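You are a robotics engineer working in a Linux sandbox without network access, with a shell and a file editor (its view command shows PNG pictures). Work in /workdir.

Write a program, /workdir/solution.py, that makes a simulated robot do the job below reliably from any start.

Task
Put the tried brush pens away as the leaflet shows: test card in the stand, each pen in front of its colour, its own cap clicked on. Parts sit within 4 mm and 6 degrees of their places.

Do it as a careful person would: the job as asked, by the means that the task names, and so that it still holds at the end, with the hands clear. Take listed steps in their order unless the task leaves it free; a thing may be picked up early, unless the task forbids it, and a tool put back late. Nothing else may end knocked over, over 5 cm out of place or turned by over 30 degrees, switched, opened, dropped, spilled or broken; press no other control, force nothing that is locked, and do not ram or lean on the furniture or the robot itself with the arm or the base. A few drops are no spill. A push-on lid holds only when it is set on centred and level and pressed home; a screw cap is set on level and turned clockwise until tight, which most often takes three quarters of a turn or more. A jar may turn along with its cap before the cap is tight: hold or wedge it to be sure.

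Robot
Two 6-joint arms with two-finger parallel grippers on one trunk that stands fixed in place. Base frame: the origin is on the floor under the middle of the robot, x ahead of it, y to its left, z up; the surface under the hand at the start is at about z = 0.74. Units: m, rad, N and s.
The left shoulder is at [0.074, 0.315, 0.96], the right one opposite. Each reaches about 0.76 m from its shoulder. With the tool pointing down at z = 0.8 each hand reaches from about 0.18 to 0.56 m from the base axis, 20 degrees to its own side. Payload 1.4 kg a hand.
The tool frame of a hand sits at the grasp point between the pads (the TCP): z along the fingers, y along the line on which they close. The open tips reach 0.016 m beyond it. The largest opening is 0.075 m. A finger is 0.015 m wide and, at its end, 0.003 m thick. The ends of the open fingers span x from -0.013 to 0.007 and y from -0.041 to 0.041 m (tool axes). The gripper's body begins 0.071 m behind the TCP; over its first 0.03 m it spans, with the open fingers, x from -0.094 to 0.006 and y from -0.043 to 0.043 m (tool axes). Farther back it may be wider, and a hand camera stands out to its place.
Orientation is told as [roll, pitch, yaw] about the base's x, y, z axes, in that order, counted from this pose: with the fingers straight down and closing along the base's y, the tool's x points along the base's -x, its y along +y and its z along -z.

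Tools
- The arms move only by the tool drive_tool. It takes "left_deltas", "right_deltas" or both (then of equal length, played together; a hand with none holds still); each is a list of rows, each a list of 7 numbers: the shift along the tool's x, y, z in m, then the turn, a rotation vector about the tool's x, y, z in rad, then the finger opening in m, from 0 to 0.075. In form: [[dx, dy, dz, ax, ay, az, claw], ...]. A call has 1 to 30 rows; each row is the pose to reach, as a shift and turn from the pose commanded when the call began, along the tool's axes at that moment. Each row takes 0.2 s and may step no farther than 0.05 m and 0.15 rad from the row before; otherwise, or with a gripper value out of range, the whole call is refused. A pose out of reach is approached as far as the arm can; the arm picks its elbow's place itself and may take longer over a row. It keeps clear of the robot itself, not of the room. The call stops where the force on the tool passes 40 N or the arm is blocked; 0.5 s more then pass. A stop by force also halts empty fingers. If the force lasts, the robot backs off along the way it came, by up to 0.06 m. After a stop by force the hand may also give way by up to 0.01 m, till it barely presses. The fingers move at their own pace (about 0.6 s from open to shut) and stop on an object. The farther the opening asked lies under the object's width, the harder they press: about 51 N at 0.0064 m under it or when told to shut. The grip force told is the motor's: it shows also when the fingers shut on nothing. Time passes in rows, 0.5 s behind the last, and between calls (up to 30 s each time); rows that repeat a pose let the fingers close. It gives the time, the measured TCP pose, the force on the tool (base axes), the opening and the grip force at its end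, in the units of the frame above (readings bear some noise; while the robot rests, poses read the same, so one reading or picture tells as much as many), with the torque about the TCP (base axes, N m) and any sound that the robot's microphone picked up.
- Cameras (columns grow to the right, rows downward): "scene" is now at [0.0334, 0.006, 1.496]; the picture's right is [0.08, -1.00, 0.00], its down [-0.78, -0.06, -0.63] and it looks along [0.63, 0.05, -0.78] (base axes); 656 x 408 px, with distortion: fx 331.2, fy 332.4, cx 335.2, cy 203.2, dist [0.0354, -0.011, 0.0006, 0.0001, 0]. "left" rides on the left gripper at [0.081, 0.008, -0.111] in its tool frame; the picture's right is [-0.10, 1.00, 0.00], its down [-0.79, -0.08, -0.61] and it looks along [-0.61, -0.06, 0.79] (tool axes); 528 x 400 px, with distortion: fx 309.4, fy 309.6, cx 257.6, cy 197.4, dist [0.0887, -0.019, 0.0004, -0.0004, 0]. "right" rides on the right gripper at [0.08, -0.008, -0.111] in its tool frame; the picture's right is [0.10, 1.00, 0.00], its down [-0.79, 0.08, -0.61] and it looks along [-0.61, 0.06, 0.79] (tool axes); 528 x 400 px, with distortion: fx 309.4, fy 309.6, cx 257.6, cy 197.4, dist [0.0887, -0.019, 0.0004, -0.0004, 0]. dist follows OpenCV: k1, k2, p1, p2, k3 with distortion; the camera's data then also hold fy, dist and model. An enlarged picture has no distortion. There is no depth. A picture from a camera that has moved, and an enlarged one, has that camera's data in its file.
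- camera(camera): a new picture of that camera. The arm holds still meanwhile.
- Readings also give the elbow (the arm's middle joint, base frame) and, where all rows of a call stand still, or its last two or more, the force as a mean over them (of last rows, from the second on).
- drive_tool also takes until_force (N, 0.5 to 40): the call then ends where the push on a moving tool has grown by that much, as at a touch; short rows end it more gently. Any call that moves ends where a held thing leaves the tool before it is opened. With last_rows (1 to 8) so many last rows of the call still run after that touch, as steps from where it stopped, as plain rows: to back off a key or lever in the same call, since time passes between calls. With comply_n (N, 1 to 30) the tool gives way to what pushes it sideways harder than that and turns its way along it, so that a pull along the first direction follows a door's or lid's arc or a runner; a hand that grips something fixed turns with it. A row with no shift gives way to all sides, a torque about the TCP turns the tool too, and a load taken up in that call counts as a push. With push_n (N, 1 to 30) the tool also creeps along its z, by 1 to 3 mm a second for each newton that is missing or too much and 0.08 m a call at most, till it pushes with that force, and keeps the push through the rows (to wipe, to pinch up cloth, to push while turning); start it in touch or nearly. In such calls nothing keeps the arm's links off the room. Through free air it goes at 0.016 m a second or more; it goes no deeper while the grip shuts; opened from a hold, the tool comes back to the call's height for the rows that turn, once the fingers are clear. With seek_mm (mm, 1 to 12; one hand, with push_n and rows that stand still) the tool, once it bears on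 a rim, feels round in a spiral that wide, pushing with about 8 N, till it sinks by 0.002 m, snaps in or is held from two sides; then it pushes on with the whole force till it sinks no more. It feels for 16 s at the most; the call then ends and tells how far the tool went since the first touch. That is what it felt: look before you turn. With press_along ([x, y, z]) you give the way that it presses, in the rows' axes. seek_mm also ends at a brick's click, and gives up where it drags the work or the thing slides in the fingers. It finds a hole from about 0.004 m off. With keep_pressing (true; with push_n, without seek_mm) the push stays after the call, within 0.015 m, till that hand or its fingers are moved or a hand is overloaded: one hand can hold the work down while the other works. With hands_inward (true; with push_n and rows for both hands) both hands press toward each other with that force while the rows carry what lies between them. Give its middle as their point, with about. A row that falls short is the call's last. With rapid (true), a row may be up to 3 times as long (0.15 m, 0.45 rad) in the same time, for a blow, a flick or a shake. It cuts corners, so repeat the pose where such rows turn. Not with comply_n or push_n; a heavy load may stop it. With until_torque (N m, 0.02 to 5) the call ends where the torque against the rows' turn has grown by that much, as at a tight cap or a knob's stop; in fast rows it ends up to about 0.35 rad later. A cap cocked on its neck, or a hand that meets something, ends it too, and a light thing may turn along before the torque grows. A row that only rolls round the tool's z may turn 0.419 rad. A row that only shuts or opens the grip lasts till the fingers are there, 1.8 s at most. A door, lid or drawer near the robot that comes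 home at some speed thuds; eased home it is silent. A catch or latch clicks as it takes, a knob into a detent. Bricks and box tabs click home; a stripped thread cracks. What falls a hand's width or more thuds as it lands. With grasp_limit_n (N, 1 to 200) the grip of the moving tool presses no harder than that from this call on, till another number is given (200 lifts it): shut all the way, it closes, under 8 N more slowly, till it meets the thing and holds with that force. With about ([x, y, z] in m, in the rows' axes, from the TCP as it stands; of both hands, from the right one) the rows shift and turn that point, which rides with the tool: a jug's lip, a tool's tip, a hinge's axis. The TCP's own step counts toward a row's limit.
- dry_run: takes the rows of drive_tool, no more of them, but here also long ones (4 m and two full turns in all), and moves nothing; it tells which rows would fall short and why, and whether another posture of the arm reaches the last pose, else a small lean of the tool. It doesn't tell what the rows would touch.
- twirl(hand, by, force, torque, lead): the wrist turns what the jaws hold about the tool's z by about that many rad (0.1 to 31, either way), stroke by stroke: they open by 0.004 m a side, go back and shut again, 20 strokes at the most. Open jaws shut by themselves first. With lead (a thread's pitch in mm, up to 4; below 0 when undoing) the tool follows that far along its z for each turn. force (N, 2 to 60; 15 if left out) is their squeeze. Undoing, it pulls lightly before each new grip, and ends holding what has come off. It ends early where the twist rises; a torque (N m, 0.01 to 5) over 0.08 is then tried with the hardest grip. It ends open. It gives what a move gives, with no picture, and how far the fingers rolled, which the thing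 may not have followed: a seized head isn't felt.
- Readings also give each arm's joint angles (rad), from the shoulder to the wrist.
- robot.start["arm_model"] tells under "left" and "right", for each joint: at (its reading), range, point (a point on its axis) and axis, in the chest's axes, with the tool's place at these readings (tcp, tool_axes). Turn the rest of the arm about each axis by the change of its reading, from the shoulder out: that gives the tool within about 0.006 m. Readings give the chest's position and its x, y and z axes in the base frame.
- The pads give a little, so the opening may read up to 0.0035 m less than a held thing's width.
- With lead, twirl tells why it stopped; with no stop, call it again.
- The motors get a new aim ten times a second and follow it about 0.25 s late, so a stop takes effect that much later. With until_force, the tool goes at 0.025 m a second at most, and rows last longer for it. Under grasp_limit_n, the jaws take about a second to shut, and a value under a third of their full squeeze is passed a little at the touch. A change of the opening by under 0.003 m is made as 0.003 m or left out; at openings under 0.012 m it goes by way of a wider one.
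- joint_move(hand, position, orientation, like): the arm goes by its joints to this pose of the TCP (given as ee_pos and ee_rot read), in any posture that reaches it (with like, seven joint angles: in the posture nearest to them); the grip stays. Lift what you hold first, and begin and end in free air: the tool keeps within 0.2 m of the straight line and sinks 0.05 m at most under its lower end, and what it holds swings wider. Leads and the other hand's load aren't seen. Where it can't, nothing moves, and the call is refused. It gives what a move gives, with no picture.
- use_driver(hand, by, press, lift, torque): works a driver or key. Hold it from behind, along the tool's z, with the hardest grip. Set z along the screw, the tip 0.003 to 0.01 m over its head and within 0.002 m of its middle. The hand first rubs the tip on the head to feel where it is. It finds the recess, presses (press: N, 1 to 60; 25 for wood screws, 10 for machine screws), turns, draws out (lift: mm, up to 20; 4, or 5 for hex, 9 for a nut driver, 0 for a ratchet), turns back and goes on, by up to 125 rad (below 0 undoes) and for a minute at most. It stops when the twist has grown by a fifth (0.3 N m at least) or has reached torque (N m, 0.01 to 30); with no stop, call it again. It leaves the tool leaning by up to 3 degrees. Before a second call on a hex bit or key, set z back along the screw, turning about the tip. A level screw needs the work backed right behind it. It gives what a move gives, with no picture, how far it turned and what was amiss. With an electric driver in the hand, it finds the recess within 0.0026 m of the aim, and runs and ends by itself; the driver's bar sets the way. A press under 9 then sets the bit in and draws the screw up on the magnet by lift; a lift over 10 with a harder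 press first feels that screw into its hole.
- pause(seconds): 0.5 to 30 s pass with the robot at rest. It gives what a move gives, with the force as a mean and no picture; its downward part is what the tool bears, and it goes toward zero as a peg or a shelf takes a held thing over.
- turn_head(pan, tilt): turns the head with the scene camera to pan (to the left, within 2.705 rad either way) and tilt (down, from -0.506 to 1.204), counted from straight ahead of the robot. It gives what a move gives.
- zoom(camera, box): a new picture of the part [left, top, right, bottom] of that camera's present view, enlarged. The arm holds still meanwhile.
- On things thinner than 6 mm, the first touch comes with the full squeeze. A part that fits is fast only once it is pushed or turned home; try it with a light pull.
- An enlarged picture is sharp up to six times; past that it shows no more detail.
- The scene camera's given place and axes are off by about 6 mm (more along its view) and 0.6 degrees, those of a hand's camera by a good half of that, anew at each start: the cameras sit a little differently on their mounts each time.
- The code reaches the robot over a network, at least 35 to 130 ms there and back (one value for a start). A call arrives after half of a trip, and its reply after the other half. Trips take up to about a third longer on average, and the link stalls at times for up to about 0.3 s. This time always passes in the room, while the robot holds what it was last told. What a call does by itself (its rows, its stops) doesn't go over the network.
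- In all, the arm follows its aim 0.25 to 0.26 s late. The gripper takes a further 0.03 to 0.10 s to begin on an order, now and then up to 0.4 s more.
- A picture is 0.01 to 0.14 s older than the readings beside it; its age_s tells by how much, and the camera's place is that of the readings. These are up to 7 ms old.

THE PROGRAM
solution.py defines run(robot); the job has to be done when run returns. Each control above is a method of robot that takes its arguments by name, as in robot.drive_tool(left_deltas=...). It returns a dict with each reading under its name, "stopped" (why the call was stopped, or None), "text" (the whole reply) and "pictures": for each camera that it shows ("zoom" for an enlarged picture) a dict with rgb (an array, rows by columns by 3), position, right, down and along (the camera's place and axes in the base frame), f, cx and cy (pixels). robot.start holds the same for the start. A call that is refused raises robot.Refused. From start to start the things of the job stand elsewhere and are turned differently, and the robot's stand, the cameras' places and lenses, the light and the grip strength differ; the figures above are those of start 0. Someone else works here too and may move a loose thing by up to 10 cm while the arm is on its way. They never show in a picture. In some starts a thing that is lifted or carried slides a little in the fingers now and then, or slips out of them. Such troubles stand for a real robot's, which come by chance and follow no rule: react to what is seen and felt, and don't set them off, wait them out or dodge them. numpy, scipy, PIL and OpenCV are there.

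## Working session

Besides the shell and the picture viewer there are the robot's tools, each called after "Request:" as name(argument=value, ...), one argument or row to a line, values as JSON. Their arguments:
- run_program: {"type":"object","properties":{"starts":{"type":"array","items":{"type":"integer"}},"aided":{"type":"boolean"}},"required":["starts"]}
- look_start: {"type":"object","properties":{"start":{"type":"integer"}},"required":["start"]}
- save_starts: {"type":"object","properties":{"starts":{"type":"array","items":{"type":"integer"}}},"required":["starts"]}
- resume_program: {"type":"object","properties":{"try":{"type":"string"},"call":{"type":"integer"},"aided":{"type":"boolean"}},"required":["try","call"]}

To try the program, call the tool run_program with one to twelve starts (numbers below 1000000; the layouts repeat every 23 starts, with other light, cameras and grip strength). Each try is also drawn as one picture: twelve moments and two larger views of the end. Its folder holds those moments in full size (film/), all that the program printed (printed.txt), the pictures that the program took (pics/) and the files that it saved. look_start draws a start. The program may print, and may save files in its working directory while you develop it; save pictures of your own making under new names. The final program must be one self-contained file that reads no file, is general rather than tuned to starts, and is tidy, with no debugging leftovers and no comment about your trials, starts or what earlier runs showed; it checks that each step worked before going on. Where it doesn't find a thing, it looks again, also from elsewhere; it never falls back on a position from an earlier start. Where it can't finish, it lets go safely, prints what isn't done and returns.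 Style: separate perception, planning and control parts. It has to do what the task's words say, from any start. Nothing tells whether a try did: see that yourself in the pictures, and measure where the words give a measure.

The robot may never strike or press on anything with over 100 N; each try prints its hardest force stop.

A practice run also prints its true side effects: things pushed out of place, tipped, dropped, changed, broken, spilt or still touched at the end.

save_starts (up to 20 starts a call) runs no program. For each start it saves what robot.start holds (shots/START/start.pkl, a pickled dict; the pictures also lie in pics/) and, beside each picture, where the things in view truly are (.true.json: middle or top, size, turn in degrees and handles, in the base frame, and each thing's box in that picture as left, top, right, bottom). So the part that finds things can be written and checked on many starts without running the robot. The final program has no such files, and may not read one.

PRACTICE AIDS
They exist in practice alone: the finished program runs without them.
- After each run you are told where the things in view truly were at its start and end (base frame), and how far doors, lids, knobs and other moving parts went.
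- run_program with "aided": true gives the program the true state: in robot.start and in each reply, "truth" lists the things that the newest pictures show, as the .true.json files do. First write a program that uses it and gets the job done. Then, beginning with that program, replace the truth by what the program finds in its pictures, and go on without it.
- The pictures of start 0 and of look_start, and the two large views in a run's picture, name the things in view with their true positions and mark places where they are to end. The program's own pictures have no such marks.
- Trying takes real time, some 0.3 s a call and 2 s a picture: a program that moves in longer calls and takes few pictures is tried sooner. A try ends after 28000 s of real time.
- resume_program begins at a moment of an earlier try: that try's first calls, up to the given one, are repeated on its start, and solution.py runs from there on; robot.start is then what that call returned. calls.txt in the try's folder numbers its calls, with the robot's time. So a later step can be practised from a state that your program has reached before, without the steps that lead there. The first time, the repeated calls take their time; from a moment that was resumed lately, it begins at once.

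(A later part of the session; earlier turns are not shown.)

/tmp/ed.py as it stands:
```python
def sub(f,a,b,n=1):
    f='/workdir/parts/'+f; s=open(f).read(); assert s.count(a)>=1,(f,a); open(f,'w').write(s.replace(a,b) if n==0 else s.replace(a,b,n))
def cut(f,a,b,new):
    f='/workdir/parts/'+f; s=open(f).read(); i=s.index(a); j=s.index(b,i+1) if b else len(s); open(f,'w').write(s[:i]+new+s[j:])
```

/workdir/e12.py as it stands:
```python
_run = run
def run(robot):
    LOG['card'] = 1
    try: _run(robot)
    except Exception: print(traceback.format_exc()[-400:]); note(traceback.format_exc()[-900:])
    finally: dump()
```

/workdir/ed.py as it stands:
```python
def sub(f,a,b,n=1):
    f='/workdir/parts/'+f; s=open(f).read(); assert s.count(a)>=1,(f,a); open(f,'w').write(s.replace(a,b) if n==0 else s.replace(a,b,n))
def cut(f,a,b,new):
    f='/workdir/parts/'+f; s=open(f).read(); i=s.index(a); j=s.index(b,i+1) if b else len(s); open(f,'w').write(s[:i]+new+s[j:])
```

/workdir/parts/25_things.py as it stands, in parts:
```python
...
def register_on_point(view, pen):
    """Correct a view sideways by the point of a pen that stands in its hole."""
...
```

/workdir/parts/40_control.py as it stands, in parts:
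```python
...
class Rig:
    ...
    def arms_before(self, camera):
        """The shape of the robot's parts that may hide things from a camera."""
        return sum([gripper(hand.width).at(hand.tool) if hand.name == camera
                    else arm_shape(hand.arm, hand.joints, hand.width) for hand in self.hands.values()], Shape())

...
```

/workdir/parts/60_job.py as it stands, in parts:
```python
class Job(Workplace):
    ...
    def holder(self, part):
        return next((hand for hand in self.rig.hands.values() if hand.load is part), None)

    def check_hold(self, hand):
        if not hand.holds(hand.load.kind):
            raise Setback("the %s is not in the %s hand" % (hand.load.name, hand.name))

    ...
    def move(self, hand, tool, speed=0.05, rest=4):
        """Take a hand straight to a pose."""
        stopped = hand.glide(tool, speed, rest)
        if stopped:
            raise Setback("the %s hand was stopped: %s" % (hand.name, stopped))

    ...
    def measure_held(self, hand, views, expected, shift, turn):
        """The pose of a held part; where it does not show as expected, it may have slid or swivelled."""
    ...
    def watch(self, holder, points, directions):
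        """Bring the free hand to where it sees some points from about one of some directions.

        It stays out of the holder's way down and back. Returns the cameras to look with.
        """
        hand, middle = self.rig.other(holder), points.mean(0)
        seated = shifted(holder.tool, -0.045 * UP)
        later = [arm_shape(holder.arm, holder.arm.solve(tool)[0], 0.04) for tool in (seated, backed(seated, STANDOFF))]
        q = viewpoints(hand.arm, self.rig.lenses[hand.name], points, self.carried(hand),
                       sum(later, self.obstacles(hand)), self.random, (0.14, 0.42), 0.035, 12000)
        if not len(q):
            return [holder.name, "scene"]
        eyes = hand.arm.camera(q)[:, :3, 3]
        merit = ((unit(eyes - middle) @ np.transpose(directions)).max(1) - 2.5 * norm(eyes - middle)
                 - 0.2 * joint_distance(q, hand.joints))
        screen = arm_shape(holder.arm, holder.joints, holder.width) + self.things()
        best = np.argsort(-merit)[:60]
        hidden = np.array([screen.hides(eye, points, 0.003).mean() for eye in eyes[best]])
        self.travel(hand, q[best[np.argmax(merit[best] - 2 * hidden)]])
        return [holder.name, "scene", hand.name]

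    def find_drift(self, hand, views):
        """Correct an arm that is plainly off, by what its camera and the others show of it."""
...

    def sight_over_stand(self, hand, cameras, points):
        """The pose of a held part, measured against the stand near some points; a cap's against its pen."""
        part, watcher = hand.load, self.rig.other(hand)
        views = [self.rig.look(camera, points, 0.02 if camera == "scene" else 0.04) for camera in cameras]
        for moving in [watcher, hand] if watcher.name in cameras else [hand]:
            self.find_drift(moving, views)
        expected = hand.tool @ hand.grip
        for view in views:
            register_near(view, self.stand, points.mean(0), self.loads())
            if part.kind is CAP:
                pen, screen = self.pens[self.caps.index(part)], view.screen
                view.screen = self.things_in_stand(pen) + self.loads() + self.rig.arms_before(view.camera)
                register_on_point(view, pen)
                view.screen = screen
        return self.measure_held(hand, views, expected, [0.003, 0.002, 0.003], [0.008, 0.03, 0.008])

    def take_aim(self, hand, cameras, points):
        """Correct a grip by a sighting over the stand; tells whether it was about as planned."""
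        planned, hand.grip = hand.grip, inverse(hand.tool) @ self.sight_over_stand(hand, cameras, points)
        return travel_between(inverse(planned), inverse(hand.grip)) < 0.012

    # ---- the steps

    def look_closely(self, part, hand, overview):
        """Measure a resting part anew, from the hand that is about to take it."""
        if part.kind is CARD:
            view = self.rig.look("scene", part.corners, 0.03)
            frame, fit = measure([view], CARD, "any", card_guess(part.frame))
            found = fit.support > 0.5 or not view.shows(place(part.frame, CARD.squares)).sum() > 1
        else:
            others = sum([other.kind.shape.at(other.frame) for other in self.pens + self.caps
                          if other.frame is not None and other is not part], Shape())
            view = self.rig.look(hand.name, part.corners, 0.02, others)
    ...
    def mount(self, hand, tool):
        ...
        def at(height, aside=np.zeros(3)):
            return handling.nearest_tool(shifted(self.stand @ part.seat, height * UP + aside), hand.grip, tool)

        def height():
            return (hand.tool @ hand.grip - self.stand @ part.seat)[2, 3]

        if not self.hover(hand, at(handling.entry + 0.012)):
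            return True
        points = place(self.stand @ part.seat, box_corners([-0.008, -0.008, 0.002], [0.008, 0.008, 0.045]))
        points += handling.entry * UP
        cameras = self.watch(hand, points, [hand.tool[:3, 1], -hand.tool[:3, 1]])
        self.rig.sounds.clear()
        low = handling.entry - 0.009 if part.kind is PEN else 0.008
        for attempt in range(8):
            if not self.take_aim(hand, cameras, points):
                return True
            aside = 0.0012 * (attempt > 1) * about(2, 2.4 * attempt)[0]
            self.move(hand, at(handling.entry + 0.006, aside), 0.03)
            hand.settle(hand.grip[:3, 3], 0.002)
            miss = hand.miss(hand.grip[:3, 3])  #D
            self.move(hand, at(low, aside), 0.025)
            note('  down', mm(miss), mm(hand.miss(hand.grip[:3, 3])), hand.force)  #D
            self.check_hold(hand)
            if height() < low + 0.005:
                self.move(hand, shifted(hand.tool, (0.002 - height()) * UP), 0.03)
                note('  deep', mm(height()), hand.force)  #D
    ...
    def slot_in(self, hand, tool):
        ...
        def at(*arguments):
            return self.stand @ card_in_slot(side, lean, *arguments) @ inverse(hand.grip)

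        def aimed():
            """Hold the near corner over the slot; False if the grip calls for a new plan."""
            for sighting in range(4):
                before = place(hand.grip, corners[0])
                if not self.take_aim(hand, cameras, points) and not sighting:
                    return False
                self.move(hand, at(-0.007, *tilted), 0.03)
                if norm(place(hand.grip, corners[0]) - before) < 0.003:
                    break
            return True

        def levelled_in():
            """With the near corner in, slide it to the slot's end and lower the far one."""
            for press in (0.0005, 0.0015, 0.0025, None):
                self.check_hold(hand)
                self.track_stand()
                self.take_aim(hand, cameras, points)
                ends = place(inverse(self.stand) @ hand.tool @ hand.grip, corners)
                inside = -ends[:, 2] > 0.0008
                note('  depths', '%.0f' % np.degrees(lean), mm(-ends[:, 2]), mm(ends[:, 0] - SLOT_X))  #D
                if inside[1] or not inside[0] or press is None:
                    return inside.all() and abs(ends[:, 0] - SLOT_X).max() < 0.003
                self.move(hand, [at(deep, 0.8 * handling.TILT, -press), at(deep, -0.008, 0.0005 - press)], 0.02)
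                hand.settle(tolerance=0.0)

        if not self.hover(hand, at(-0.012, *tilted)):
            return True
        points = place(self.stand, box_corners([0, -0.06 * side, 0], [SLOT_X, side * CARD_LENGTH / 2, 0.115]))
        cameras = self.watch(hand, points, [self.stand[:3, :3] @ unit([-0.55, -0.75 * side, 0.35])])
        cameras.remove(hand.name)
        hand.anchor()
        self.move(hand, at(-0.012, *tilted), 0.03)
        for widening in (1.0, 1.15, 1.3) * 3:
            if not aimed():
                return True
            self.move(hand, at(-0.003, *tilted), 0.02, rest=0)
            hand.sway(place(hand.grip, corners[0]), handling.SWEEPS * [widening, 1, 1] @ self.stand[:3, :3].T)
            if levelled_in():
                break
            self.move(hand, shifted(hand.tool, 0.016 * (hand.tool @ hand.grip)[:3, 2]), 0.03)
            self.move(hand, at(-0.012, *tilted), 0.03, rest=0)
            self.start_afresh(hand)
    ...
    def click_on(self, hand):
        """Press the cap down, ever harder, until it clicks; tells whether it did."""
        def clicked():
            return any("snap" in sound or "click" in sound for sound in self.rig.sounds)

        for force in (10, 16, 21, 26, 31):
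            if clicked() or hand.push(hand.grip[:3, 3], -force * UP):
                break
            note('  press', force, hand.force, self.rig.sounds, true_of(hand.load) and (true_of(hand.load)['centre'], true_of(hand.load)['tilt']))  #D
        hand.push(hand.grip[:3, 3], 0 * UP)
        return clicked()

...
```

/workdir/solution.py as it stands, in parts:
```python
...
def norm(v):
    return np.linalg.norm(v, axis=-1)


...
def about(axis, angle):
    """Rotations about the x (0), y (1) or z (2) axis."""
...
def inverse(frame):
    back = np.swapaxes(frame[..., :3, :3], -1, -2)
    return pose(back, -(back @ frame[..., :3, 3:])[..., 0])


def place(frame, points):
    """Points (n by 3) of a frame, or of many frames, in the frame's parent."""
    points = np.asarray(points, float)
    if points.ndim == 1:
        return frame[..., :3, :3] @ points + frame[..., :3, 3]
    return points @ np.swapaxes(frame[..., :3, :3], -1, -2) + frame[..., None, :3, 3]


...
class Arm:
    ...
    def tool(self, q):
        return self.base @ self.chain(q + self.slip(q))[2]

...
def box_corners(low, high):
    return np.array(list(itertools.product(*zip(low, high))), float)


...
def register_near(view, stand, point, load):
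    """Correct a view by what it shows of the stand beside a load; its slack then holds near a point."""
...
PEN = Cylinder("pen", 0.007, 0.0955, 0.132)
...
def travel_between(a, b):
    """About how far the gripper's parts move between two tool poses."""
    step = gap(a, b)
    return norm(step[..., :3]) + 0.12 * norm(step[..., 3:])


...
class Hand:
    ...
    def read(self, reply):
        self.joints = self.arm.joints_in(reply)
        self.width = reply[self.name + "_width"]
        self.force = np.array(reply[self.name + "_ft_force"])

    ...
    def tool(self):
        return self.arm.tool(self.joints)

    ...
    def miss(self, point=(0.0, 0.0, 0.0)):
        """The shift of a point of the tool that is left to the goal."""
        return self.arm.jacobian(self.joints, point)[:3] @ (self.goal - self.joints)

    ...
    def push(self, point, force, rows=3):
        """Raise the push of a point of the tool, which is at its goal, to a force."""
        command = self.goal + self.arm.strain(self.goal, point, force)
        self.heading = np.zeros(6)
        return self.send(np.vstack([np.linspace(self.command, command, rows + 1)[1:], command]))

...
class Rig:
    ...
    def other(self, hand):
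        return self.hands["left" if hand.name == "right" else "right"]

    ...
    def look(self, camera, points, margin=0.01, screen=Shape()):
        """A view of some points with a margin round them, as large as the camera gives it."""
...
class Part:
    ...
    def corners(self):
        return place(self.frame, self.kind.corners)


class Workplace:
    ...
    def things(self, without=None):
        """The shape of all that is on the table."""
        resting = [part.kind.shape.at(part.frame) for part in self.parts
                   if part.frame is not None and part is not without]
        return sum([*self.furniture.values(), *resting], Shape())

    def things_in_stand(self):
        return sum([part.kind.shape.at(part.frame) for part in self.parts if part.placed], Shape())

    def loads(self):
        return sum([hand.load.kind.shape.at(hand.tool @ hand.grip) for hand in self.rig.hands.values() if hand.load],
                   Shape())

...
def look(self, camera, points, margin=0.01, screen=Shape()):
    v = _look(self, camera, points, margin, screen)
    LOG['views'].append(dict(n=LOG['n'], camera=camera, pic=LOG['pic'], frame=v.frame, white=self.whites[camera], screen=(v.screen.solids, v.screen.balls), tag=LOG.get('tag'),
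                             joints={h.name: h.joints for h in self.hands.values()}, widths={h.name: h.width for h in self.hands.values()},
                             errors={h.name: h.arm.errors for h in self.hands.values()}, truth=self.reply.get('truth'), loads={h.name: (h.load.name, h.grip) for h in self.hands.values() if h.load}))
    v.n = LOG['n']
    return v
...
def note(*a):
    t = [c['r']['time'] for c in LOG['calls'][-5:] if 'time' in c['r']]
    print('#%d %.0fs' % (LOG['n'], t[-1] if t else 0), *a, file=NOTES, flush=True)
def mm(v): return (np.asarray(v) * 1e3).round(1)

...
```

```bash
cd /workdir && grep -n "HANDLINGS = " -A4 parts/35_plans.py; grep -n "take_aim\|sight_over_stand" *.py src/*.py | grep -v "^solution.py" | cut -c1-140
cat > p.py <<'EOF'
from ed import *
F='60_job.py'
sub(F,'''    def check_hold(self, hand):''','''    def pen_under(self, part):
        """The pen that a cap goes on; None for other parts."""
        return dict(zip(self.caps, self.pens)).get(part)

    def check_hold(self, hand):''')
sub(F,'''holder.width) + self.things()
''','''holder.width) + self.things(self.pen_under(holder.load))
''')
cut(F,'    def sight_over_stand(','    # ---- the steps','''    def sight_over_stand(self, hand, cameras, points):
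        """Measure a held part against the stand near some points; a cap against its pen."""
        pen, watcher = self.pen_under(hand.load), self.rig.other(hand)
        views = [self.rig.look(camera, points, 0.02 if camera == "scene" else 0.04) for camera in cameras]
        for moving in [watcher, hand] if watcher.name in cameras else [hand]:
            self.find_drift(moving, views)
        for view in views:
            register_near(view, self.stand, points.mean(0), self.loads())
            if pen:
                screen = view.screen
                view.screen = self.things_in_stand(pen) + self.loads() + self.rig.arms_before(view.camera)
                register_on_point(view, pen)
                view.screen = screen
        frame = self.measure_held(hand, views, hand.tool @ hand.grip, [0.003, 0.002, 0.003], [0.008, 0.03, 0.008])
        hand.grip = inverse(hand.tool) @ frame

    def aim(self, hand, cameras, points, lead, target):
        """Sight a held part and move to the tool pose that `target` then gives, till its leading
        point is where it was thought to be. Returns False if the grip calls for a new plan."""
        for sighting in range(4):
            planned, thought = hand.grip, place(hand.tool @ hand.grip, lead)
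            self.sight_over_stand(hand, cameras, points)
            if not sighting and travel_between(inverse(planned), inverse(hand.grip)) > 0.012:
                return False
            surprise = norm(place(hand.tool @ hand.grip, lead) - thought)
            note('  surprise', mm(place(hand.tool @ hand.grip, lead) - thought))  #D
            self.move(hand, target(), 0.03)
            if surprise < 0.003:
                break
        return True

''')
cut(F,'''        points = place(self.stand @ part.seat, box_corners([-0.008''','''            self.move(hand, at(handling.entry + 0.006, aside), 0.03)''','''        lowest, low = (handling.entry + 0.002, handling.entry - 0.009) if part.kind is PEN else (0.012, 0.008)
        region = box_corners([-0.008, -0.008, lowest], [0.008, 0.008, handling.entry + 0.045])
        points = place(self.stand @ part.seat, region)
        self.rig.sounds.clear()
        for attempt in range(9):
            if attempt % 3 == 0:
                direction = about(2, (0.0, 0.7, -0.7)[attempt // 3]) @ hand.tool[:3, 1]
                cameras = self.watch(hand, points, [direction, -direction])
            if not self.aim(hand, cameras, points, np.zeros(3), lambda: at(handling.entry + 0.009)):
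                return True
            aside = 0.0012 * (attempt % 3 > 0 and attempt > 1) * about(2, 2.4 * attempt)[0]
''')
cut(F,'''        def aimed():''','''        def levelled_in():''','')
sub(F,'''                self.take_aim(hand, cameras, points)
''','''                self.sight_over_stand(hand, cameras, points)
''')
sub(F,'''            if not aimed():''','''            if not self.aim(hand, cameras, points, corners[0], lambda: at(-0.007, *tilted)):''')
sub(F,'''        """Press the cap down, ever harder, until it clicks; tells whether it did."""''','''        """Press the cap down, ever harder while something bears it, until it clicks; tells whether it did."""''')
sub(F,'''            if clicked() or hand.push(''','''            if clicked() or hand.miss(hand.grip[:3, 3])[2] > 0.012 or hand.push(''')
EOF
python3 p.py; sed -n '/    def mount/,/    def slot_in/p' parts/60_job.py
```

```text
280:HANDLINGS = {PEN: CylinderHandling(PEN, (0.012, 0.03, 0.045, 0.064, 0.082), HOLE_DEPTH),
281-             CAP: CylinderHandling(CAP, (0.004, 0.01, 0.016, 0.0225, 0.029, 0.035, 0.041), PEN.length - PEN.body),
282-             CARD: CardHandling()}
283-
284-
e10.py:14:            job.sight_over_stand(hand, cameras, points)
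e10.py:18:            job.sight_over_stand(hand, cameras, points); c2 = corner(); hand.grip = g
e10.py:25:            job.sight_over_stand(hand, cameras, points); note('seen', mm(gap(job.stand @ card.seat, hand.tool @ hand.grip)))
e13.py:23:            self.take_aim(hand, cameras, points)
e13.py:28:                self.take_aim(hand, cameras, points); c = where(); depths = -c[:, 2]
e14.py:25:                self.take_aim(hand, cameras, points)
e14.py:33:                self.take_aim(hand, cameras, points); c = where(); depths = -c[:, 2]
e8.py:18:        state['grip'] = inverse(hand.tool) @ self.sight_over_stand(hand, cams, pts)
t34.py:30:    try: f=job.sight_over_stand(hand,list(V),pts)
    def mount(self, hand, tool):
        """Lower a pen into its hole or a cap onto its pen, and leave it there."""
        part = hand.load
        handling = HANDLINGS[part.kind]

        def at(height, aside=np.zeros(3)):
            return handling.nearest_tool(shifted(self.stand @ part.seat, height * UP + aside), hand.grip, tool)

        def height():
            return (hand.tool @ hand.grip - self.stand @ part.seat)[2, 3]

        if not self.hover(hand, at(handling.entry + 0.012)):
            return True
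        lowest, low = (handling.entry + 0.002, handling.entry - 0.009) if part.kind is PEN else (0.012, 0.008)
        region = box_corners([-0.008, -0.008, lowest], [0.008, 0.008, handling.entry + 0.045])
        points = place(self.stand @ part.seat, region)
        self.rig.sounds.clear()
        for attempt in range(9):
            if attempt % 3 == 0:
                direction = about(2, (0.0, 0.7, -0.7)[attempt // 3]) @ hand.tool[:3, 1]
                cameras = self.watch(hand, points, [direction, -direction])
            if not self.aim(hand, cameras, points, np.zeros(3), lambda: at(handling.entry + 0.009)):
                return True
            aside = 0.0012 * (attempt % 3 > 0 and attempt > 1) * about(2, 2.4 * attempt)[0]
            self.move(hand, at(handling.entry + 0.006, aside), 0.03)
            hand.settle(hand.grip[:3, 3], 0.002)
            miss = hand.miss(hand.grip[:3, 3])  #D
            self.move(hand, at(low, aside), 0.025)
            note('  down', mm(miss), mm(hand.miss(hand.grip[:3, 3])), hand.force)  #D
            self.check_hold(hand)
            if height() < low + 0.005:
                self.move(hand, shifted(hand.tool, (0.002 - height()) * UP), 0.03)
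                note('  deep', mm(height()), hand.force)  #D
                if height() < 0.01 and (part.kind is PEN or self.click_on(hand)):
                    break
            self.move(hand, shifted(hand.tool, (handling.entry + 0.009 - height()) * UP), 0.04)
            self.start_afresh(hand)
        else:
            raise Setback("the %s does not go into its place" % part.name)
        part.frame, part.placed = self.stand @ part.seat, True
        self.let_go(hand, handling.loose)
        note('  left', true_of(part) and (true_of(part)['centre'], true_of(part)['tilt']))  #D
        return True

    def slot_in(self, hand, tool):
```

```bash
cd /workdir && cat > p.py <<'EOF'
from ed import *
F='60_job.py'
sub(F,'(attempt % 3 > 0 and attempt > 1)','(attempt > 1)')
EOF
python3 p.py; sed -i 's/f=job.sight_over_stand(hand,list(V),pts)/job.sight_over_stand(hand,list(V),pts); f=hand.tool@hand.grip/' t34.py; ./build.sh e12.py 14000; cat > names.py <<'EOF'
import ast,builtins,sys
src=open('/workdir/solution.py').read(); t=ast.parse(src)
defined=set(dir(builtins)); used={}
for n in ast.walk(t):
    if isinstance(n,(ast.FunctionDef,ast.ClassDef)): defined.add(n.name)
    elif isinstance(n,ast.arg): defined.add(n.arg)
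    elif isinstance(n,ast.Name):
        if isinstance(n.ctx,ast.Store): defined.add(n.id)
        else: used[n.id]=used.get(n.id,0)+1
    elif isinstance(n,ast.alias): defined.add((n.asname or n.name).split('.')[0])
    elif isinstance(n,ast.ExceptHandler) and n.name: defined.add(n.name)
    elif isinstance(n,ast.Attribute): used[n.attr+'.']=1
print('undefined',[u for u in used if not u.endswith('.') and u not in defined])
print('unused',[d for d in defined-set(dir(builtins)) if d not in used and d+'.' not in used])
attrs={n.attr for n in ast.walk(t) if isinstance(n,ast.Attribute) and isinstance(n.value,ast.Name) and n.value.id in('self','hand','job','part','view','arm') and isinstance(n.ctx,ast.Load)}
stored={n.attr for n in ast.walk(t) if isinstance(n,ast.Attribute) and isinstance(n.ctx,ast.Store)}
print('unknown attrs',attrs-stored-defined)
print('long',[i+1 for i,l in enumerate(src.split('\n')) if len(l)>120 and not l.endswith('#D')])
EOF
python3 names.py; OMP_NUM_THREADS=1 LIM=6 timeout 500 python3 t34.py 461 2>&1 | tail -8
```

```text
undefined []
unused ['load_state', '__add__', 'persistent_load', 'os', 'persistent_id']
unknown attrs set()
long [995, 1171, 2888, 2890, 2894, 2895, 2896, 2917, 2923, 2926, 2936]
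pen first 6 old [ 1.8  2.2 32.1] new [1.3 1.9 2.4]
pen later 1 old [1.4 1.4 1.4] new [1.1 1.1 1.1]
cap first 6 old [1.7 2.8 3.4] new [0.8 1.  1.3]
```

Request:
run_program(
  starts=[462,482,463,480,477,464,468,472,473,474,476,479],
  aided=true,
)

```text
start 462: the program ran to its end; ended at 1367 s after 753 calls; force stops 0; side effects: none; picture: runs/028_start462/film.png
truly, at the start (base frame, m): pen test card middle [0.719, -0.392, 0.808], turned -76.0 degrees; red brush pen middle [0.463, 0.247, 0.76], turned -98.0 degrees; orange brush pen middle [0.439, 0.088, 0.76], turned -98.0 degrees; yellow brush pen middle [0.451, 0.168, 0.76], turned -98.0 degrees; green brush pen middle [0.469, 0.286, 0.76], turned -98.0 degrees; blue brush pen middle [0.445, 0.128, 0.76], turned -98.0 degrees; purple brush pen middle [0.457, 0.207, 0.76], turned -98.0 degrees; red pen cap middle [0.448, -0.356, 0.77], turned -69.0 degrees; orange pen cap middle [0.476, -0.291, 0.77], turned -69.0 degrees; yellow pen cap middle [0.416, -0.305, 0.756], turned -98.0 degrees; green pen cap middle [0.475, -0.339, 0.756], turned 45.0 degrees; blue pen cap middle [0.412, -0.263, 0.77], turned -69.0 degrees; purple pen cap middle [0.44, -0.234, 0.756], turned -159.0 degrees; notched pen rest middle [0.437, 0.19, 0.749], turned -98.0 degrees; wooden peg board middle [0.453, -0.3, 0.75], turned -69.0 degrees
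truly, at the end (base frame, m): pen test card middle [0.627, -0.069, 0.813], turned -90.0 degrees; red brush pen middle [0.582, 0.036, 0.817], turned -147.0 degrees; orange brush pen middle [0.582, -0.007, 0.817], turned 176.0 degrees; yellow brush pen middle [0.582, -0.049, 0.817], turned -169.0 degrees; green brush pen middle [0.582, -0.091, 0.817], turned 172.0 degrees; blue brush pen middle [0.582, -0.133, 0.817], turned -152.0 degrees; purple brush pen middle [0.582, -0.175, 0.817], turned -158.0 degrees; red pen cap middle [0.582, 0.036, 0.87], turned -128.0 degrees; orange pen cap middle [0.582, -0.007, 0.87], turned -141.0 degrees; yellow pen cap middle [0.582, -0.049, 0.87], turned 20.0 degrees; green pen cap middle [0.582, -0.091, 0.87], turned -61.0 degrees; blue pen cap middle [0.582, -0.133, 0.87], turned -158.0 degrees; purple pen cap middle [0.582, -0.175, 0.87], turned -158.0 degrees; wooden peg board middle [0.453, -0.301, 0.75], turned -68.0 degrees

start 482: the program ran to its end; ended at 1461 s after 808 calls; force stops 0; side effects: none; picture: runs/028_start482/film.png
truly, at the start (base frame, m): pen test card middle [0.723, -0.354, 0.808], turned -78.0 degrees; red brush pen middle [0.528, 0.323, 0.76], turned -88.0 degrees; orange brush pen middle [0.534, 0.163, 0.76], turned -88.0 degrees; yellow brush pen middle [0.531, 0.243, 0.76], turned -88.0 degrees; green brush pen middle [0.527, 0.363, 0.76], turned -88.0 degrees; blue brush pen middle [0.533, 0.203, 0.76], turned -88.0 degrees; purple brush pen middle [0.53, 0.283, 0.76], turned -88.0 degrees; red pen cap middle [0.375, -0.217, 0.77], turned -86.0 degrees; orange pen cap middle [0.433, -0.147, 0.756], turned 160.0 degrees; yellow pen cap middle [0.371, -0.167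, 0.77], turned -86.0 degrees; green pen cap middle [0.424, -0.213, 0.77], turned -86.0 degrees; blue pen cap middle [0.367, -0.117, 0.77], turned -86.0 degrees; purple pen cap middle [0.417, -0.113, 0.77], turned -86.0 degrees; wooden peg board middle [0.396, -0.165, 0.75], turned -86.0 degrees; pink pen stand middle [0.6, -0.02, 0.76], turned -90.0 degrees; notched pen rest middle [0.513, 0.262, 0.749], turned -88.0 degrees
truly, at the end (base frame, m): pen test card middle [0.627, -0.021, 0.813], turned -90.0 degrees; red brush pen middle [0.582, 0.085, 0.817], turned 172.0 degrees; orange brush pen middle [0.582, 0.043, 0.817], turned -169.0 degrees; yellow brush pen middle [0.583, 0.001, 0.817], turned -169.0 degrees; green brush pen middle [0.582, -0.041, 0.817], turned 167.0 degrees; blue brush pen middle [0.583, -0.083, 0.817], turned -146.0 degrees; purple brush pen middle [0.582, -0.125, 0.817], turned -168.0 degrees; red pen cap middle [0.582, 0.085, 0.87], turned 5.0 degrees; orange pen cap middle [0.582, 0.043, 0.87], turned 24.0 degrees; yellow pen cap middle [0.583, 0.001, 0.87], turned 168.0 degrees; green pen cap middle [0.582, -0.041, 0.87], turned -102.0 degrees; blue pen cap middle [0.583, -0.083, 0.87], turned 4.0 degrees; purple pen cap middle [0.582, -0.125, 0.87], turned 169.0 degrees

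start 463: the program ran to its end; ended at 1908 s after 1155 calls; force stops 0; side effects: none; picture: runs/028_start463/film.png
truly, at the start (base frame, m): pen test card middle [0.743, -0.272, 0.808], turned -62.0 degrees; red brush pen middle [0.539, 0.331, 0.76], turned -102.0 degrees; orange brush pen middle [0.507, 0.175, 0.76], turned -102.0 degrees; yellow brush pen middle [0.523, 0.253, 0.76], turned -102.0 degrees; green brush pen middle [0.547, 0.37, 0.76], turned -102.0 degrees; blue brush pen middle [0.515, 0.214, 0.76], turned -102.0 degrees; purple brush pen middle [0.531, 0.292, 0.76], turned -102.0 degrees; red pen cap middle [0.417, -0.206, 0.77], turned -87.0 degrees; orange pen cap middle [0.464, -0.154, 0.77], turned -87.0 degrees; yellow pen cap middle [0.414, -0.156, 0.77], turned -87.0 degrees; green pen cap middle [0.452, -0.227, 0.755], turned -129.0 degrees; blue pen cap middle [0.411, -0.106, 0.77], turned -87.0 degrees; purple pen cap middle [0.461, -0.104, 0.77], turned -87.0 degrees; notched pen rest middle [0.51, 0.276, 0.749], turned -102.0 degrees; wooden peg board middle [0.439, -0.155, 0.75], turned -87.0 degrees
truly, at the end (base frame, m): pen test card middle [0.676, 0.029, 0.813], turned -90.0 degrees; red brush pen middle [0.632, 0.135, 0.817], turned -144.0 degrees; orange brush pen middle [0.632, 0.093, 0.817], turned -149.0 degrees; yellow brush pen middle [0.631, 0.051, 0.817], turned -169.0 degrees; green brush pen middle [0.632, 0.009, 0.817], turned -168.0 degrees; blue brush pen middle [0.632, -0.033, 0.817], turned -147.0 degrees; purple brush pen middle [0.632, -0.075, 0.817], turned 96.0 degrees; red pen cap middle [0.632, 0.135, 0.87], turned 4.0 degrees; orange pen cap middle [0.632, 0.093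, 0.87], turned -13.0 degrees; yellow pen cap middle [0.631, 0.051, 0.87], turned 4.0 degrees; green pen cap middle [0.632, 0.009, 0.87], turned -36.0 degrees; blue pen cap middle [0.632, -0.033, 0.87], turned 168.0 degrees; purple pen cap middle [0.632, -0.075, 0.87], turned -133.0 degrees

start 480: the program ran to its end; ended at 4581 s after 3003 calls; force stops 0; side effects: none; picture: runs/028_start480/film.png
truly, at the start (base frame, m): pen test card middle [0.775, -0.343, 0.808], turned -79.0 degrees; red brush pen middle [0.556, 0.361, 0.76], turned -101.0 degrees; orange brush pen middle [0.525, 0.204, 0.76], turned -101.0 degrees; yellow brush pen middle [0.541, 0.283, 0.76], turned -101.0 degrees; green brush pen middle [0.564, 0.401, 0.76], turned -101.0 degrees; blue brush pen middle [0.533, 0.244, 0.76], turned -101.0 degrees; purple brush pen middle [0.548, 0.322, 0.76], turned -101.0 degrees; red pen cap middle [0.472, -0.273, 0.77], turned -69.0 degrees; orange pen cap middle [0.501, -0.209, 0.77], turned -69.0 degrees; yellow pen cap middle [0.454, -0.227, 0.77], turned -69.0 degrees; green pen cap middle [0.519, -0.255, 0.77], turned -69.0 degrees; blue pen cap middle [0.454, -0.178, 0.756], turned -97.0 degrees; purple pen cap middle [0.483, -0.162, 0.77], turned -69.0 degrees; notched pen rest middle [0.527, 0.306, 0.749], turned -101.0 degrees; wooden peg board middle [0.477, -0.218, 0.75], turned -69.0 degrees
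truly, at the end (base frame, m): pen test card middle [0.68, -0.019, 0.813], turned -90.0 degrees; red brush pen middle [0.657, 0.085, 0.834], turned -144.0 degrees; orange brush pen middle [0.632, 0.043, 0.817], turned 175.0 degrees; yellow brush pen middle [0.632, 0.001, 0.817], turned -170.0 degrees; green brush pen middle [0.632, -0.041, 0.817], turned -148.0 degrees; blue brush pen middle [0.632, -0.083, 0.817], turned -169.0 degrees; purple brush pen middle [0.632, -0.125, 0.817], turned -146.0 degrees; red pen cap middle [0.374, -0.016, 0.748], turned 3.0 degrees; orange pen cap middle [0.632, 0.043, 0.87], turned -100.0 degrees; yellow pen cap middle [0.632, 0.001, 0.87], turned -176.0 degrees; green pen cap middle [0.632, -0.041, 0.87], turned -99.0 degrees; blue pen cap middle [0.632, -0.083, 0.87], turned -31.0 degrees; purple pen cap middle [0.632, -0.125, 0.87], turned -175.0 degrees
Not done: the red cap is not in its place (out of the left hand's reach).

start 477: the program ran to its end; ended at 3386 s after 2063 calls; force stops 0; side effects: none; picture: runs/028_start477/film.png
truly, at the start (base frame, m): pen test card middle [0.732, -0.27, 0.808], turned -65.0 degrees; red brush pen middle [0.597, 0.399, 0.76], turned -97.0 degrees; orange brush pen middle [0.578, 0.241, 0.76], turned -97.0 degrees; yellow brush pen middle [0.587, 0.32, 0.76], turned -97.0 degrees; green brush pen middle [0.601, 0.439, 0.76], turned -97.0 degrees; blue brush pen middle [0.583, 0.28, 0.76], turned -97.0 degrees; purple brush pen middle [0.592, 0.36, 0.76], turned -97.0 degrees; red pen cap middle [0.444, -0.278, 0.77], turned -60.0 degrees; orange pen cap middle [0.462, -0.21, 0.77], turned -60.0 degrees; yellow pen cap middle [0.418, -0.235,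 0.77], turned -60.0 degrees; green pen cap middle [0.528, -0.321, 0.748], turned -65.0 degrees; blue pen cap middle [0.393, -0.192, 0.77], turned -60.0 degrees; purple pen cap middle [0.436, -0.166, 0.77], turned -60.0 degrees; wooden peg board middle [0.44, -0.222, 0.75], turned -60.0 degrees; notched pen rest middle [0.572, 0.342, 0.749], turned -97.0 degrees
truly, at the end (base frame, m): pen test card middle [0.63, 0.031, 0.813], turned -90.0 degrees; red brush pen middle [0.582, 0.135, 0.817], turned -169.0 degrees; orange brush pen middle [0.582, 0.093, 0.817], turned 174.0 degrees; yellow brush pen middle [0.585, 0.048, 0.817], turned -146.0 degrees; green brush pen middle [0.582, 0.009, 0.817], turned -169.0 degrees; blue brush pen middle [0.583, -0.033, 0.817], turned -169.0 degrees; purple brush pen middle [0.582, -0.075, 0.817], turned -170.0 degrees; red pen cap middle [0.582, 0.135, 0.87], turned -90.0 degrees; orange pen cap middle [0.582, 0.093, 0.87], turned -80.0 degrees; yellow pen cap middle [0.322, 0.002, 0.762], turned 13.0 degrees; green pen cap middle [0.582, 0.009, 0.87], turned -109.0 degrees; blue pen cap middle [0.583, -0.033, 0.87], turned -116.0 degrees; purple pen cap middle [0.582, -0.075, 0.87], turned -70.0 degrees
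Not done: the yellow cap is not in its place (out of the left hand's reach).

start 464: the program ran to its end; ended at 1202 s after 653 calls; force stops 0; side effects: none; picture: runs/028_start464/film.png
truly, at the start (base frame, m): pen test card middle [0.719, -0.323, 0.808], turned -103.0 degrees; red brush pen middle [0.525, 0.34, 0.76], turned -105.0 degrees; orange brush pen middle [0.484, 0.185, 0.76], turned -105.0 degrees; yellow brush pen middle [0.504, 0.263, 0.76], turned -105.0 degrees; green brush pen middle [0.535, 0.379, 0.76], turned -105.0 degrees; blue brush pen middle [0.494, 0.224, 0.76], turned -105.0 degrees; purple brush pen middle [0.515, 0.301, 0.76], turned -105.0 degrees; red pen cap middle [0.43, -0.242, 0.755], turned 97.0 degrees; orange pen cap middle [0.468, -0.179, 0.77], turned -89.0 degrees; yellow pen cap middle [0.419, -0.196, 0.756], turned 116.0 degrees; green pen cap middle [0.468, -0.229, 0.77], turned -89.0 degrees; blue pen cap middle [0.417, -0.13, 0.77], turned -89.0 degrees; purple pen cap middle [0.476, -0.112, 0.755], turned 17.0 degrees; pink pen stand middle [0.55, -0.02, 0.76], turned -90.0 degrees; notched pen rest middle [0.492, 0.286, 0.749], turned -105.0 degrees; wooden peg board middle [0.443, -0.18, 0.75], turned -89.0 degrees
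truly, at the end (base frame, m): pen test card middle [0.577, -0.021, 0.813], turned -90.0 degrees; red brush pen middle [0.532, 0.084, 0.817], turned -169.0 degrees; orange brush pen middle [0.532, 0.043, 0.817], turned -154.0 degrees; yellow brush pen middle [0.532, 0.001, 0.817], turned -168.0 degrees; green brush pen middle [0.532, -0.041, 0.817], turned -180.0 degrees; blue brush pen middle [0.532, -0.083, 0.817], turned 175.0 degrees; purple brush pen middle [0.531, -0.124, 0.817], turned 11.0 degrees; red pen cap middle [0.532, 0.084, 0.87], turned -21.0 degrees; orange pen cap middle [0.532, 0.043, 0.87], turned -179.0 degrees; yellow pen cap middle [0.532, 0.001, 0.87], turned 149.0 degrees; green pen cap middle [0.532, -0.041, 0.87], turned -88.0 degrees; blue pen cap middle [0.532, -0.083, 0.87], turned -104.0 degrees; purple pen cap middle [0.531, -0.124, 0.87], turned -56.0 degrees; notched pen rest middle [0.493, 0.29, 0.749], turned -105.0 degrees

start 468: the program ran to its end; ended at 1120 s after 604 calls; force stops 0; side effects: none; picture: runs/028_start468/film.png
truly, at the start (base frame, m): pen test card middle [0.697, -0.274, 0.808], turned -122.0 degrees; red brush pen middle [0.401, 0.388, 0.76], turned -66.0 degrees; orange brush pen middle [0.467, 0.242, 0.76], turned -66.0 degrees; yellow brush pen middle [0.434, 0.315, 0.76], turned -66.0 degrees; green brush pen middle [0.385, 0.424, 0.76], turned -66.0 degrees; blue brush pen middle [0.451, 0.279, 0.76], turned -66.0 degrees; purple brush pen middle [0.418, 0.351, 0.76], turned -66.0 degrees; red pen cap middle [0.363, -0.245, 0.77], turned -121.0 degrees; orange pen cap middle [0.432, -0.228, 0.77], turned -121.0 degrees; yellow pen cap middle [0.389, -0.202,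 0.77], turned -121.0 degrees; green pen cap middle [0.406, -0.271, 0.77], turned -121.0 degrees; blue pen cap middle [0.427, -0.149, 0.755], turned -163.0 degrees; purple pen cap middle [0.458, -0.185, 0.77], turned -121.0 degrees; wooden peg board middle [0.411, -0.215, 0.75], turned -121.0 degrees; notched pen rest middle [0.41, 0.326, 0.749], turned -66.0 degrees; pink pen stand middle [0.55, 0.03, 0.76], turned -90.0 degrees
truly, at the end (base frame, m): pen test card middle [0.576, 0.029, 0.813], turned -90.0 degrees; red brush pen middle [0.532, 0.135, 0.817], turned -125.0 degrees; orange brush pen middle [0.532, 0.094, 0.817], turned 175.0 degrees; yellow brush pen middle [0.532, 0.051, 0.817], turned -151.0 degrees; green brush pen middle [0.532, 0.009, 0.817], turned -169.0 degrees; blue brush pen middle [0.532, -0.033, 0.817], turned -154.0 degrees; purple brush pen middle [0.532, -0.075, 0.817], turned -95.0 degrees; red pen cap middle [0.532, 0.135, 0.87], turned -136.0 degrees; orange pen cap middle [0.532, 0.094, 0.87], turned -137.0 degrees; yellow pen cap middle [0.532, 0.051, 0.87], turned 147.0 degrees; green pen cap middle [0.532, 0.009, 0.87], turned -123.0 degrees; blue pen cap middle [0.532, -0.033, 0.87], turned -102.0 degrees; purple pen cap middle [0.532, -0.075, 0.87], turned 117.0 degrees; notched pen rest middle [0.416, 0.317, 0.749], turned -66.0 degrees; wooden peg board middle [0.404, -0.223, 0.75], turned -128.0 degrees

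start 472: the program ran to its end; ended at 1212 s after 664 calls; force stops 0; side effects: none; picture: runs/028_start472/film.png
truly, at the start (base frame, m): pen test card middle [0.679, -0.303, 0.808], turned -63.0 degrees; red brush pen middle [0.451, 0.375, 0.76], turned -106.0 degrees; orange brush pen middle [0.407, 0.221, 0.76], turned -106.0 degrees; yellow brush pen middle [0.429, 0.298, 0.76], turned -106.0 degrees; green brush pen middle [0.462, 0.414, 0.76], turned -106.0 degrees; blue brush pen middle [0.418, 0.26, 0.76], turned -106.0 degrees; purple brush pen middle [0.44, 0.337, 0.76], turned -106.0 degrees; red pen cap middle [0.409, -0.23, 0.77], turned -96.0 degrees; orange pen cap middle [0.463, -0.186, 0.77], turned -96.0 degrees; yellow pen cap middle [0.414, -0.181, 0.77], turned -96.0 degrees; green pen cap middle [0.468, -0.245, 0.755], turned -48.0 degrees; blue pen cap middle [0.419, -0.131, 0.77], turned -96.0 degrees; purple pen cap middle [0.454, -0.143, 0.755], turned 172.0 degrees; notched pen rest middle [0.417, 0.322, 0.749], turned -106.0 degrees; pink pen stand middle [0.55, 0.03, 0.76], turned -90.0 degrees; wooden peg board middle [0.439, -0.183, 0.75], turned -96.0 degrees
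truly, at the end (base frame, m): pen test card middle [0.578, 0.031, 0.813], turned -90.0 degrees; red brush pen middle [0.532, 0.135, 0.817], turned -123.0 degrees; orange brush pen middle [0.532, 0.093, 0.817], turned -140.0 degrees; yellow brush pen middle [0.532, 0.051, 0.817], turned 173.0 degrees; green brush pen middle [0.533, 0.008, 0.817], turned -169.0 degrees; blue brush pen middle [0.532, -0.033, 0.817], turned -157.0 degrees; purple brush pen middle [0.532, -0.074, 0.817], turned -62.0 degrees; red pen cap middle [0.532, 0.135, 0.87], turned -127.0 degrees; orange pen cap middle [0.532, 0.093, 0.87], turned 8.0 degrees; yellow pen cap middle [0.532, 0.051, 0.87], turned -123.0 degrees; green pen cap middle [0.533, 0.008, 0.87], turned -148.0 degrees; blue pen cap middle [0.532, -0.033, 0.87], turned 141.0 degrees; purple pen cap middle [0.532, -0.074, 0.87], turned -2.0 degrees; notched pen rest middle [0.418, 0.323, 0.749], turned -106.0 degrees

start 473: the program ran to its end; ended at 1242 s after 696 calls; force stops 0; side effects: none; picture: runs/028_start473/film.png
truly, at the start (base frame, m): pen test card middle [0.684, -0.275, 0.808], turned -83.0 degrees; red brush pen middle [0.516, 0.321, 0.76], turned -79.0 degrees; orange brush pen middle [0.548, 0.164, 0.76], turned -79.0 degrees; yellow brush pen middle [0.532, 0.242, 0.76], turned -79.0 degrees; green brush pen middle [0.508, 0.36, 0.76], turned -79.0 degrees; blue brush pen middle [0.54, 0.203, 0.76], turned -79.0 degrees; purple brush pen middle [0.524, 0.282, 0.76], turned -79.0 degrees; red pen cap middle [0.413, -0.39, 0.77], turned -57.0 degrees; orange pen cap middle [0.427, -0.321, 0.77], turned -57.0 degrees; yellow pen cap middle [0.358, -0.343, 0.756], turned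 -171.0 degrees; green pen cap middle [0.455, -0.362, 0.77], turned -57.0 degrees; blue pen cap middle [0.358, -0.306, 0.77], turned -57.0 degrees; purple pen cap middle [0.4, -0.279, 0.77], turned -57.0 degrees; wooden peg board middle [0.406, -0.334, 0.75], turned -57.0 degrees; notched pen rest middle [0.511, 0.259, 0.749], turned -79.0 degrees; pink pen stand middle [0.55, -0.07, 0.76], turned -90.0 degrees
truly, at the end (base frame, m): pen test card middle [0.576, -0.069, 0.813], turned -90.0 degrees; red brush pen middle [0.533, 0.035, 0.817], turned -153.0 degrees; orange brush pen middle [0.532, -0.007, 0.817], turned -151.0 degrees; yellow brush pen middle [0.532, -0.049, 0.817], turned -144.0 degrees; green brush pen middle [0.532, -0.091, 0.817], turned -168.0 degrees; blue brush pen middle [0.532, -0.134, 0.817], turned -151.0 degrees; purple brush pen middle [0.532, -0.175, 0.817], turned -78.0 degrees; red pen cap middle [0.533, 0.035, 0.87], turned -146.0 degrees; orange pen cap middle [0.532, -0.007, 0.87], turned -117.0 degrees; yellow pen cap middle [0.532, -0.049, 0.87], turned -15.0 degrees; green pen cap middle [0.532, -0.091, 0.87], turned -162.0 degrees; blue pen cap middle [0.532, -0.134, 0.87], turned -117.0 degrees; purple pen cap middle [0.532, -0.175, 0.87], turned -103.0 degrees; wooden peg board middle [0.4, -0.331, 0.75], turned -58.0 degrees

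start 474: the program ran to its end; ended at 1425 s after 800 calls; force stops 0; side effects: none; picture: runs/028_start474/film.png
truly, at the start (base frame, m): pen test card middle [0.596, -0.311, 0.808], turned -97.0 degrees; red brush pen middle [0.483, 0.395, 0.76], turned -88.0 degrees; orange brush pen middle [0.489, 0.235, 0.76], turned -88.0 degrees; yellow brush pen middle [0.486, 0.315, 0.76], turned -88.0 degrees; green brush pen middle [0.481, 0.435, 0.76], turned -88.0 degrees; blue brush pen middle [0.488, 0.275, 0.76], turned -88.0 degrees; purple brush pen middle [0.484, 0.355, 0.76], turned -88.0 degrees; red pen cap middle [0.363, -0.193, 0.77], turned -91.0 degrees; orange pen cap middle [0.414, -0.143, 0.77], turned -91.0 degrees; yellow pen cap middle [0.38, -0.164, 0.756], turned -89.0 degrees; green pen cap middle [0.413, -0.193, 0.77], turned -91.0 degrees; blue pen cap middle [0.364, -0.093, 0.77], turned -91.0 degrees; purple pen cap middle [0.418, -0.08, 0.755], turned 82.0 degrees; wooden peg board middle [0.389, -0.143, 0.75], turned -91.0 degrees; pink pen stand middle [0.55, 0.03, 0.76], turned -90.0 degrees; notched pen rest middle [0.467, 0.335, 0.749], turned -88.0 degrees
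truly, at the end (base frame, m): pen test card middle [0.58, 0.03, 0.813], turned -90.0 degrees; red brush pen middle [0.532, 0.135, 0.817], turned -138.0 degrees; orange brush pen middle [0.533, 0.094, 0.817], turned -168.0 degrees; yellow brush pen middle [0.532, 0.051, 0.817], turned -168.0 degrees; green brush pen middle [0.533, 0.009, 0.817], turned -169.0 degrees; blue brush pen middle [0.532, -0.033, 0.817], turned -169.0 degrees; purple brush pen middle [0.532, -0.074, 0.817], turned -146.0 degrees; red pen cap middle [0.532, 0.135, 0.87], turned -120.0 degrees; orange pen cap middle [0.533, 0.094, 0.87], turned -91.0 degrees; yellow pen cap middle [0.532, 0.051, 0.87], turned 96.0 degrees; green pen cap middle [0.533, 0.009, 0.87], turned -89.0 degrees; blue pen cap middle [0.532, -0.033, 0.87], turned -121.0 degrees; purple pen cap middle [0.532, -0.074, 0.87], turned 45.0 degrees; notched pen rest middle [0.468, 0.331, 0.749], turned -88.0 degrees

start 476: the program ran to its end; ended at 1246 s after 700 calls; force stops 0; side effects: none; picture: runs/028_start476/film.png
truly, at the start (base frame, m): pen test card middle [0.588, -0.351, 0.808], turned -83.0 degrees; red brush pen middle [0.546, 0.372, 0.76], turned -98.0 degrees; orange brush pen middle [0.525, 0.214, 0.76], turned -98.0 degrees; yellow brush pen middle [0.536, 0.293, 0.76], turned -98.0 degrees; green brush pen middle [0.552, 0.412, 0.76], turned -98.0 degrees; blue brush pen middle [0.53, 0.253, 0.76], turned -98.0 degrees; purple brush pen middle [0.541, 0.333, 0.76], turned -98.0 degrees; red pen cap middle [0.395, -0.337, 0.77], turned -86.0 degrees; orange pen cap middle [0.442, -0.284, 0.77], turned -86.0 degrees; yellow pen cap middle [0.392, -0.287, 0.77], turned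 -86.0 degrees; green pen cap middle [0.445, -0.334, 0.77], turned -86.0 degrees; blue pen cap middle [0.39, -0.221, 0.756], turned 81.0 degrees; purple pen cap middle [0.438, -0.234, 0.77], turned -86.0 degrees; wooden peg board middle [0.417, -0.286, 0.75], turned -86.0 degrees; pink pen stand middle [0.55, -0.02, 0.76], turned -90.0 degrees; notched pen rest middle [0.521, 0.315, 0.749], turned -98.0 degrees
truly, at the end (base frame, m): pen test card middle [0.577, -0.019, 0.813], turned -90.0 degrees; red brush pen middle [0.532, 0.086, 0.817], turned 177.0 degrees; orange brush pen middle [0.532, 0.043, 0.817], turned -169.0 degrees; yellow brush pen middle [0.532, 0.001, 0.817], turned -168.0 degrees; green brush pen middle [0.532, -0.04, 0.817], turned 169.0 degrees; blue brush pen middle [0.532, -0.082, 0.817], turned 171.0 degrees; purple brush pen middle [0.533, -0.124, 0.817], turned -169.0 degrees; red pen cap middle [0.532, 0.086, 0.87], turned -89.0 degrees; orange pen cap middle [0.532, 0.043, 0.87], turned 169.0 degrees; yellow pen cap middle [0.532, 0.001, 0.87], turned -72.0 degrees; green pen cap middle [0.532, -0.04, 0.87], turned -72.0 degrees; blue pen cap middle [0.532, -0.082, 0.87], turned -160.0 degrees; purple pen cap middle [0.533, -0.124, 0.87], turned 123.0 degrees; wooden peg board middle [0.415, -0.28, 0.75], turned -89.0 degrees

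start 479: the program ran to its end; ended at 1306 s after 745 calls; force stops 0; side effects: none; picture: runs/028_start479/film.png
truly, at the start (base frame, m): pen test card middle [0.651, -0.329, 0.808], turned -88.0 degrees; red brush pen middle [0.486, 0.319, 0.76], turned -110.0 degrees; orange brush pen middle [0.431, 0.169, 0.76], turned -110.0 degrees; yellow brush pen middle [0.458, 0.244, 0.76], turned -110.0 degrees; green brush pen middle [0.5, 0.356, 0.76], turned -110.0 degrees; blue brush pen middle [0.445, 0.206, 0.76], turned -110.0 degrees; purple brush pen middle [0.472, 0.281, 0.76], turned -110.0 degrees; red pen cap middle [0.369, -0.285, 0.77], turned -76.0 degrees; orange pen cap middle [0.409, -0.239, 0.756], turned -156.0 degrees; yellow pen cap middle [0.357, -0.237, 0.77], turned -76.0 degrees; green pen cap middle [0.418, -0.273, 0.77], turned -76.0 degrees; blue pen cap middle [0.344, -0.188, 0.77], turned -76.0 degrees; purple pen cap middle [0.379, -0.184, 0.756], turned -38.0 degrees; wooden peg board middle [0.381, -0.231, 0.75], turned -76.0 degrees; pink pen stand middle [0.55, -0.07, 0.76], turned -90.0 degrees; notched pen rest middle [0.449, 0.269, 0.749], turned -110.0 degrees
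truly, at the end (base frame, m): pen test card middle [0.579, -0.069, 0.813], turned -90.0 degrees; red brush pen middle [0.532, 0.035, 0.817], turned -154.0 degrees; orange brush pen middle [0.533, -0.007, 0.817], turned -168.0 degrees; yellow brush pen middle [0.532, -0.049, 0.817], turned -151.0 degrees; green brush pen middle [0.532, -0.09, 0.817], turned -169.0 degrees; blue brush pen middle [0.532, -0.132, 0.817], turned 176.0 degrees; purple brush pen middle [0.532, -0.175, 0.817], turned -79.0 degrees; red pen cap middle [0.532, 0.035, 0.87], turned -166.0 degrees; orange pen cap middle [0.533, -0.007, 0.87], turned -138.0 degrees; yellow pen cap middle [0.532, -0.049, 0.87], turned -76.0 degrees; green pen cap middle [0.532, -0.09, 0.87], turned -167.0 degrees; blue pen cap middle [0.532, -0.132, 0.87], turned -136.0 degrees; purple pen cap middle [0.532, -0.175, 0.87], turned -128.0 degrees; notched pen rest middle [0.45, 0.272, 0.749], turned -110.0 degrees
```

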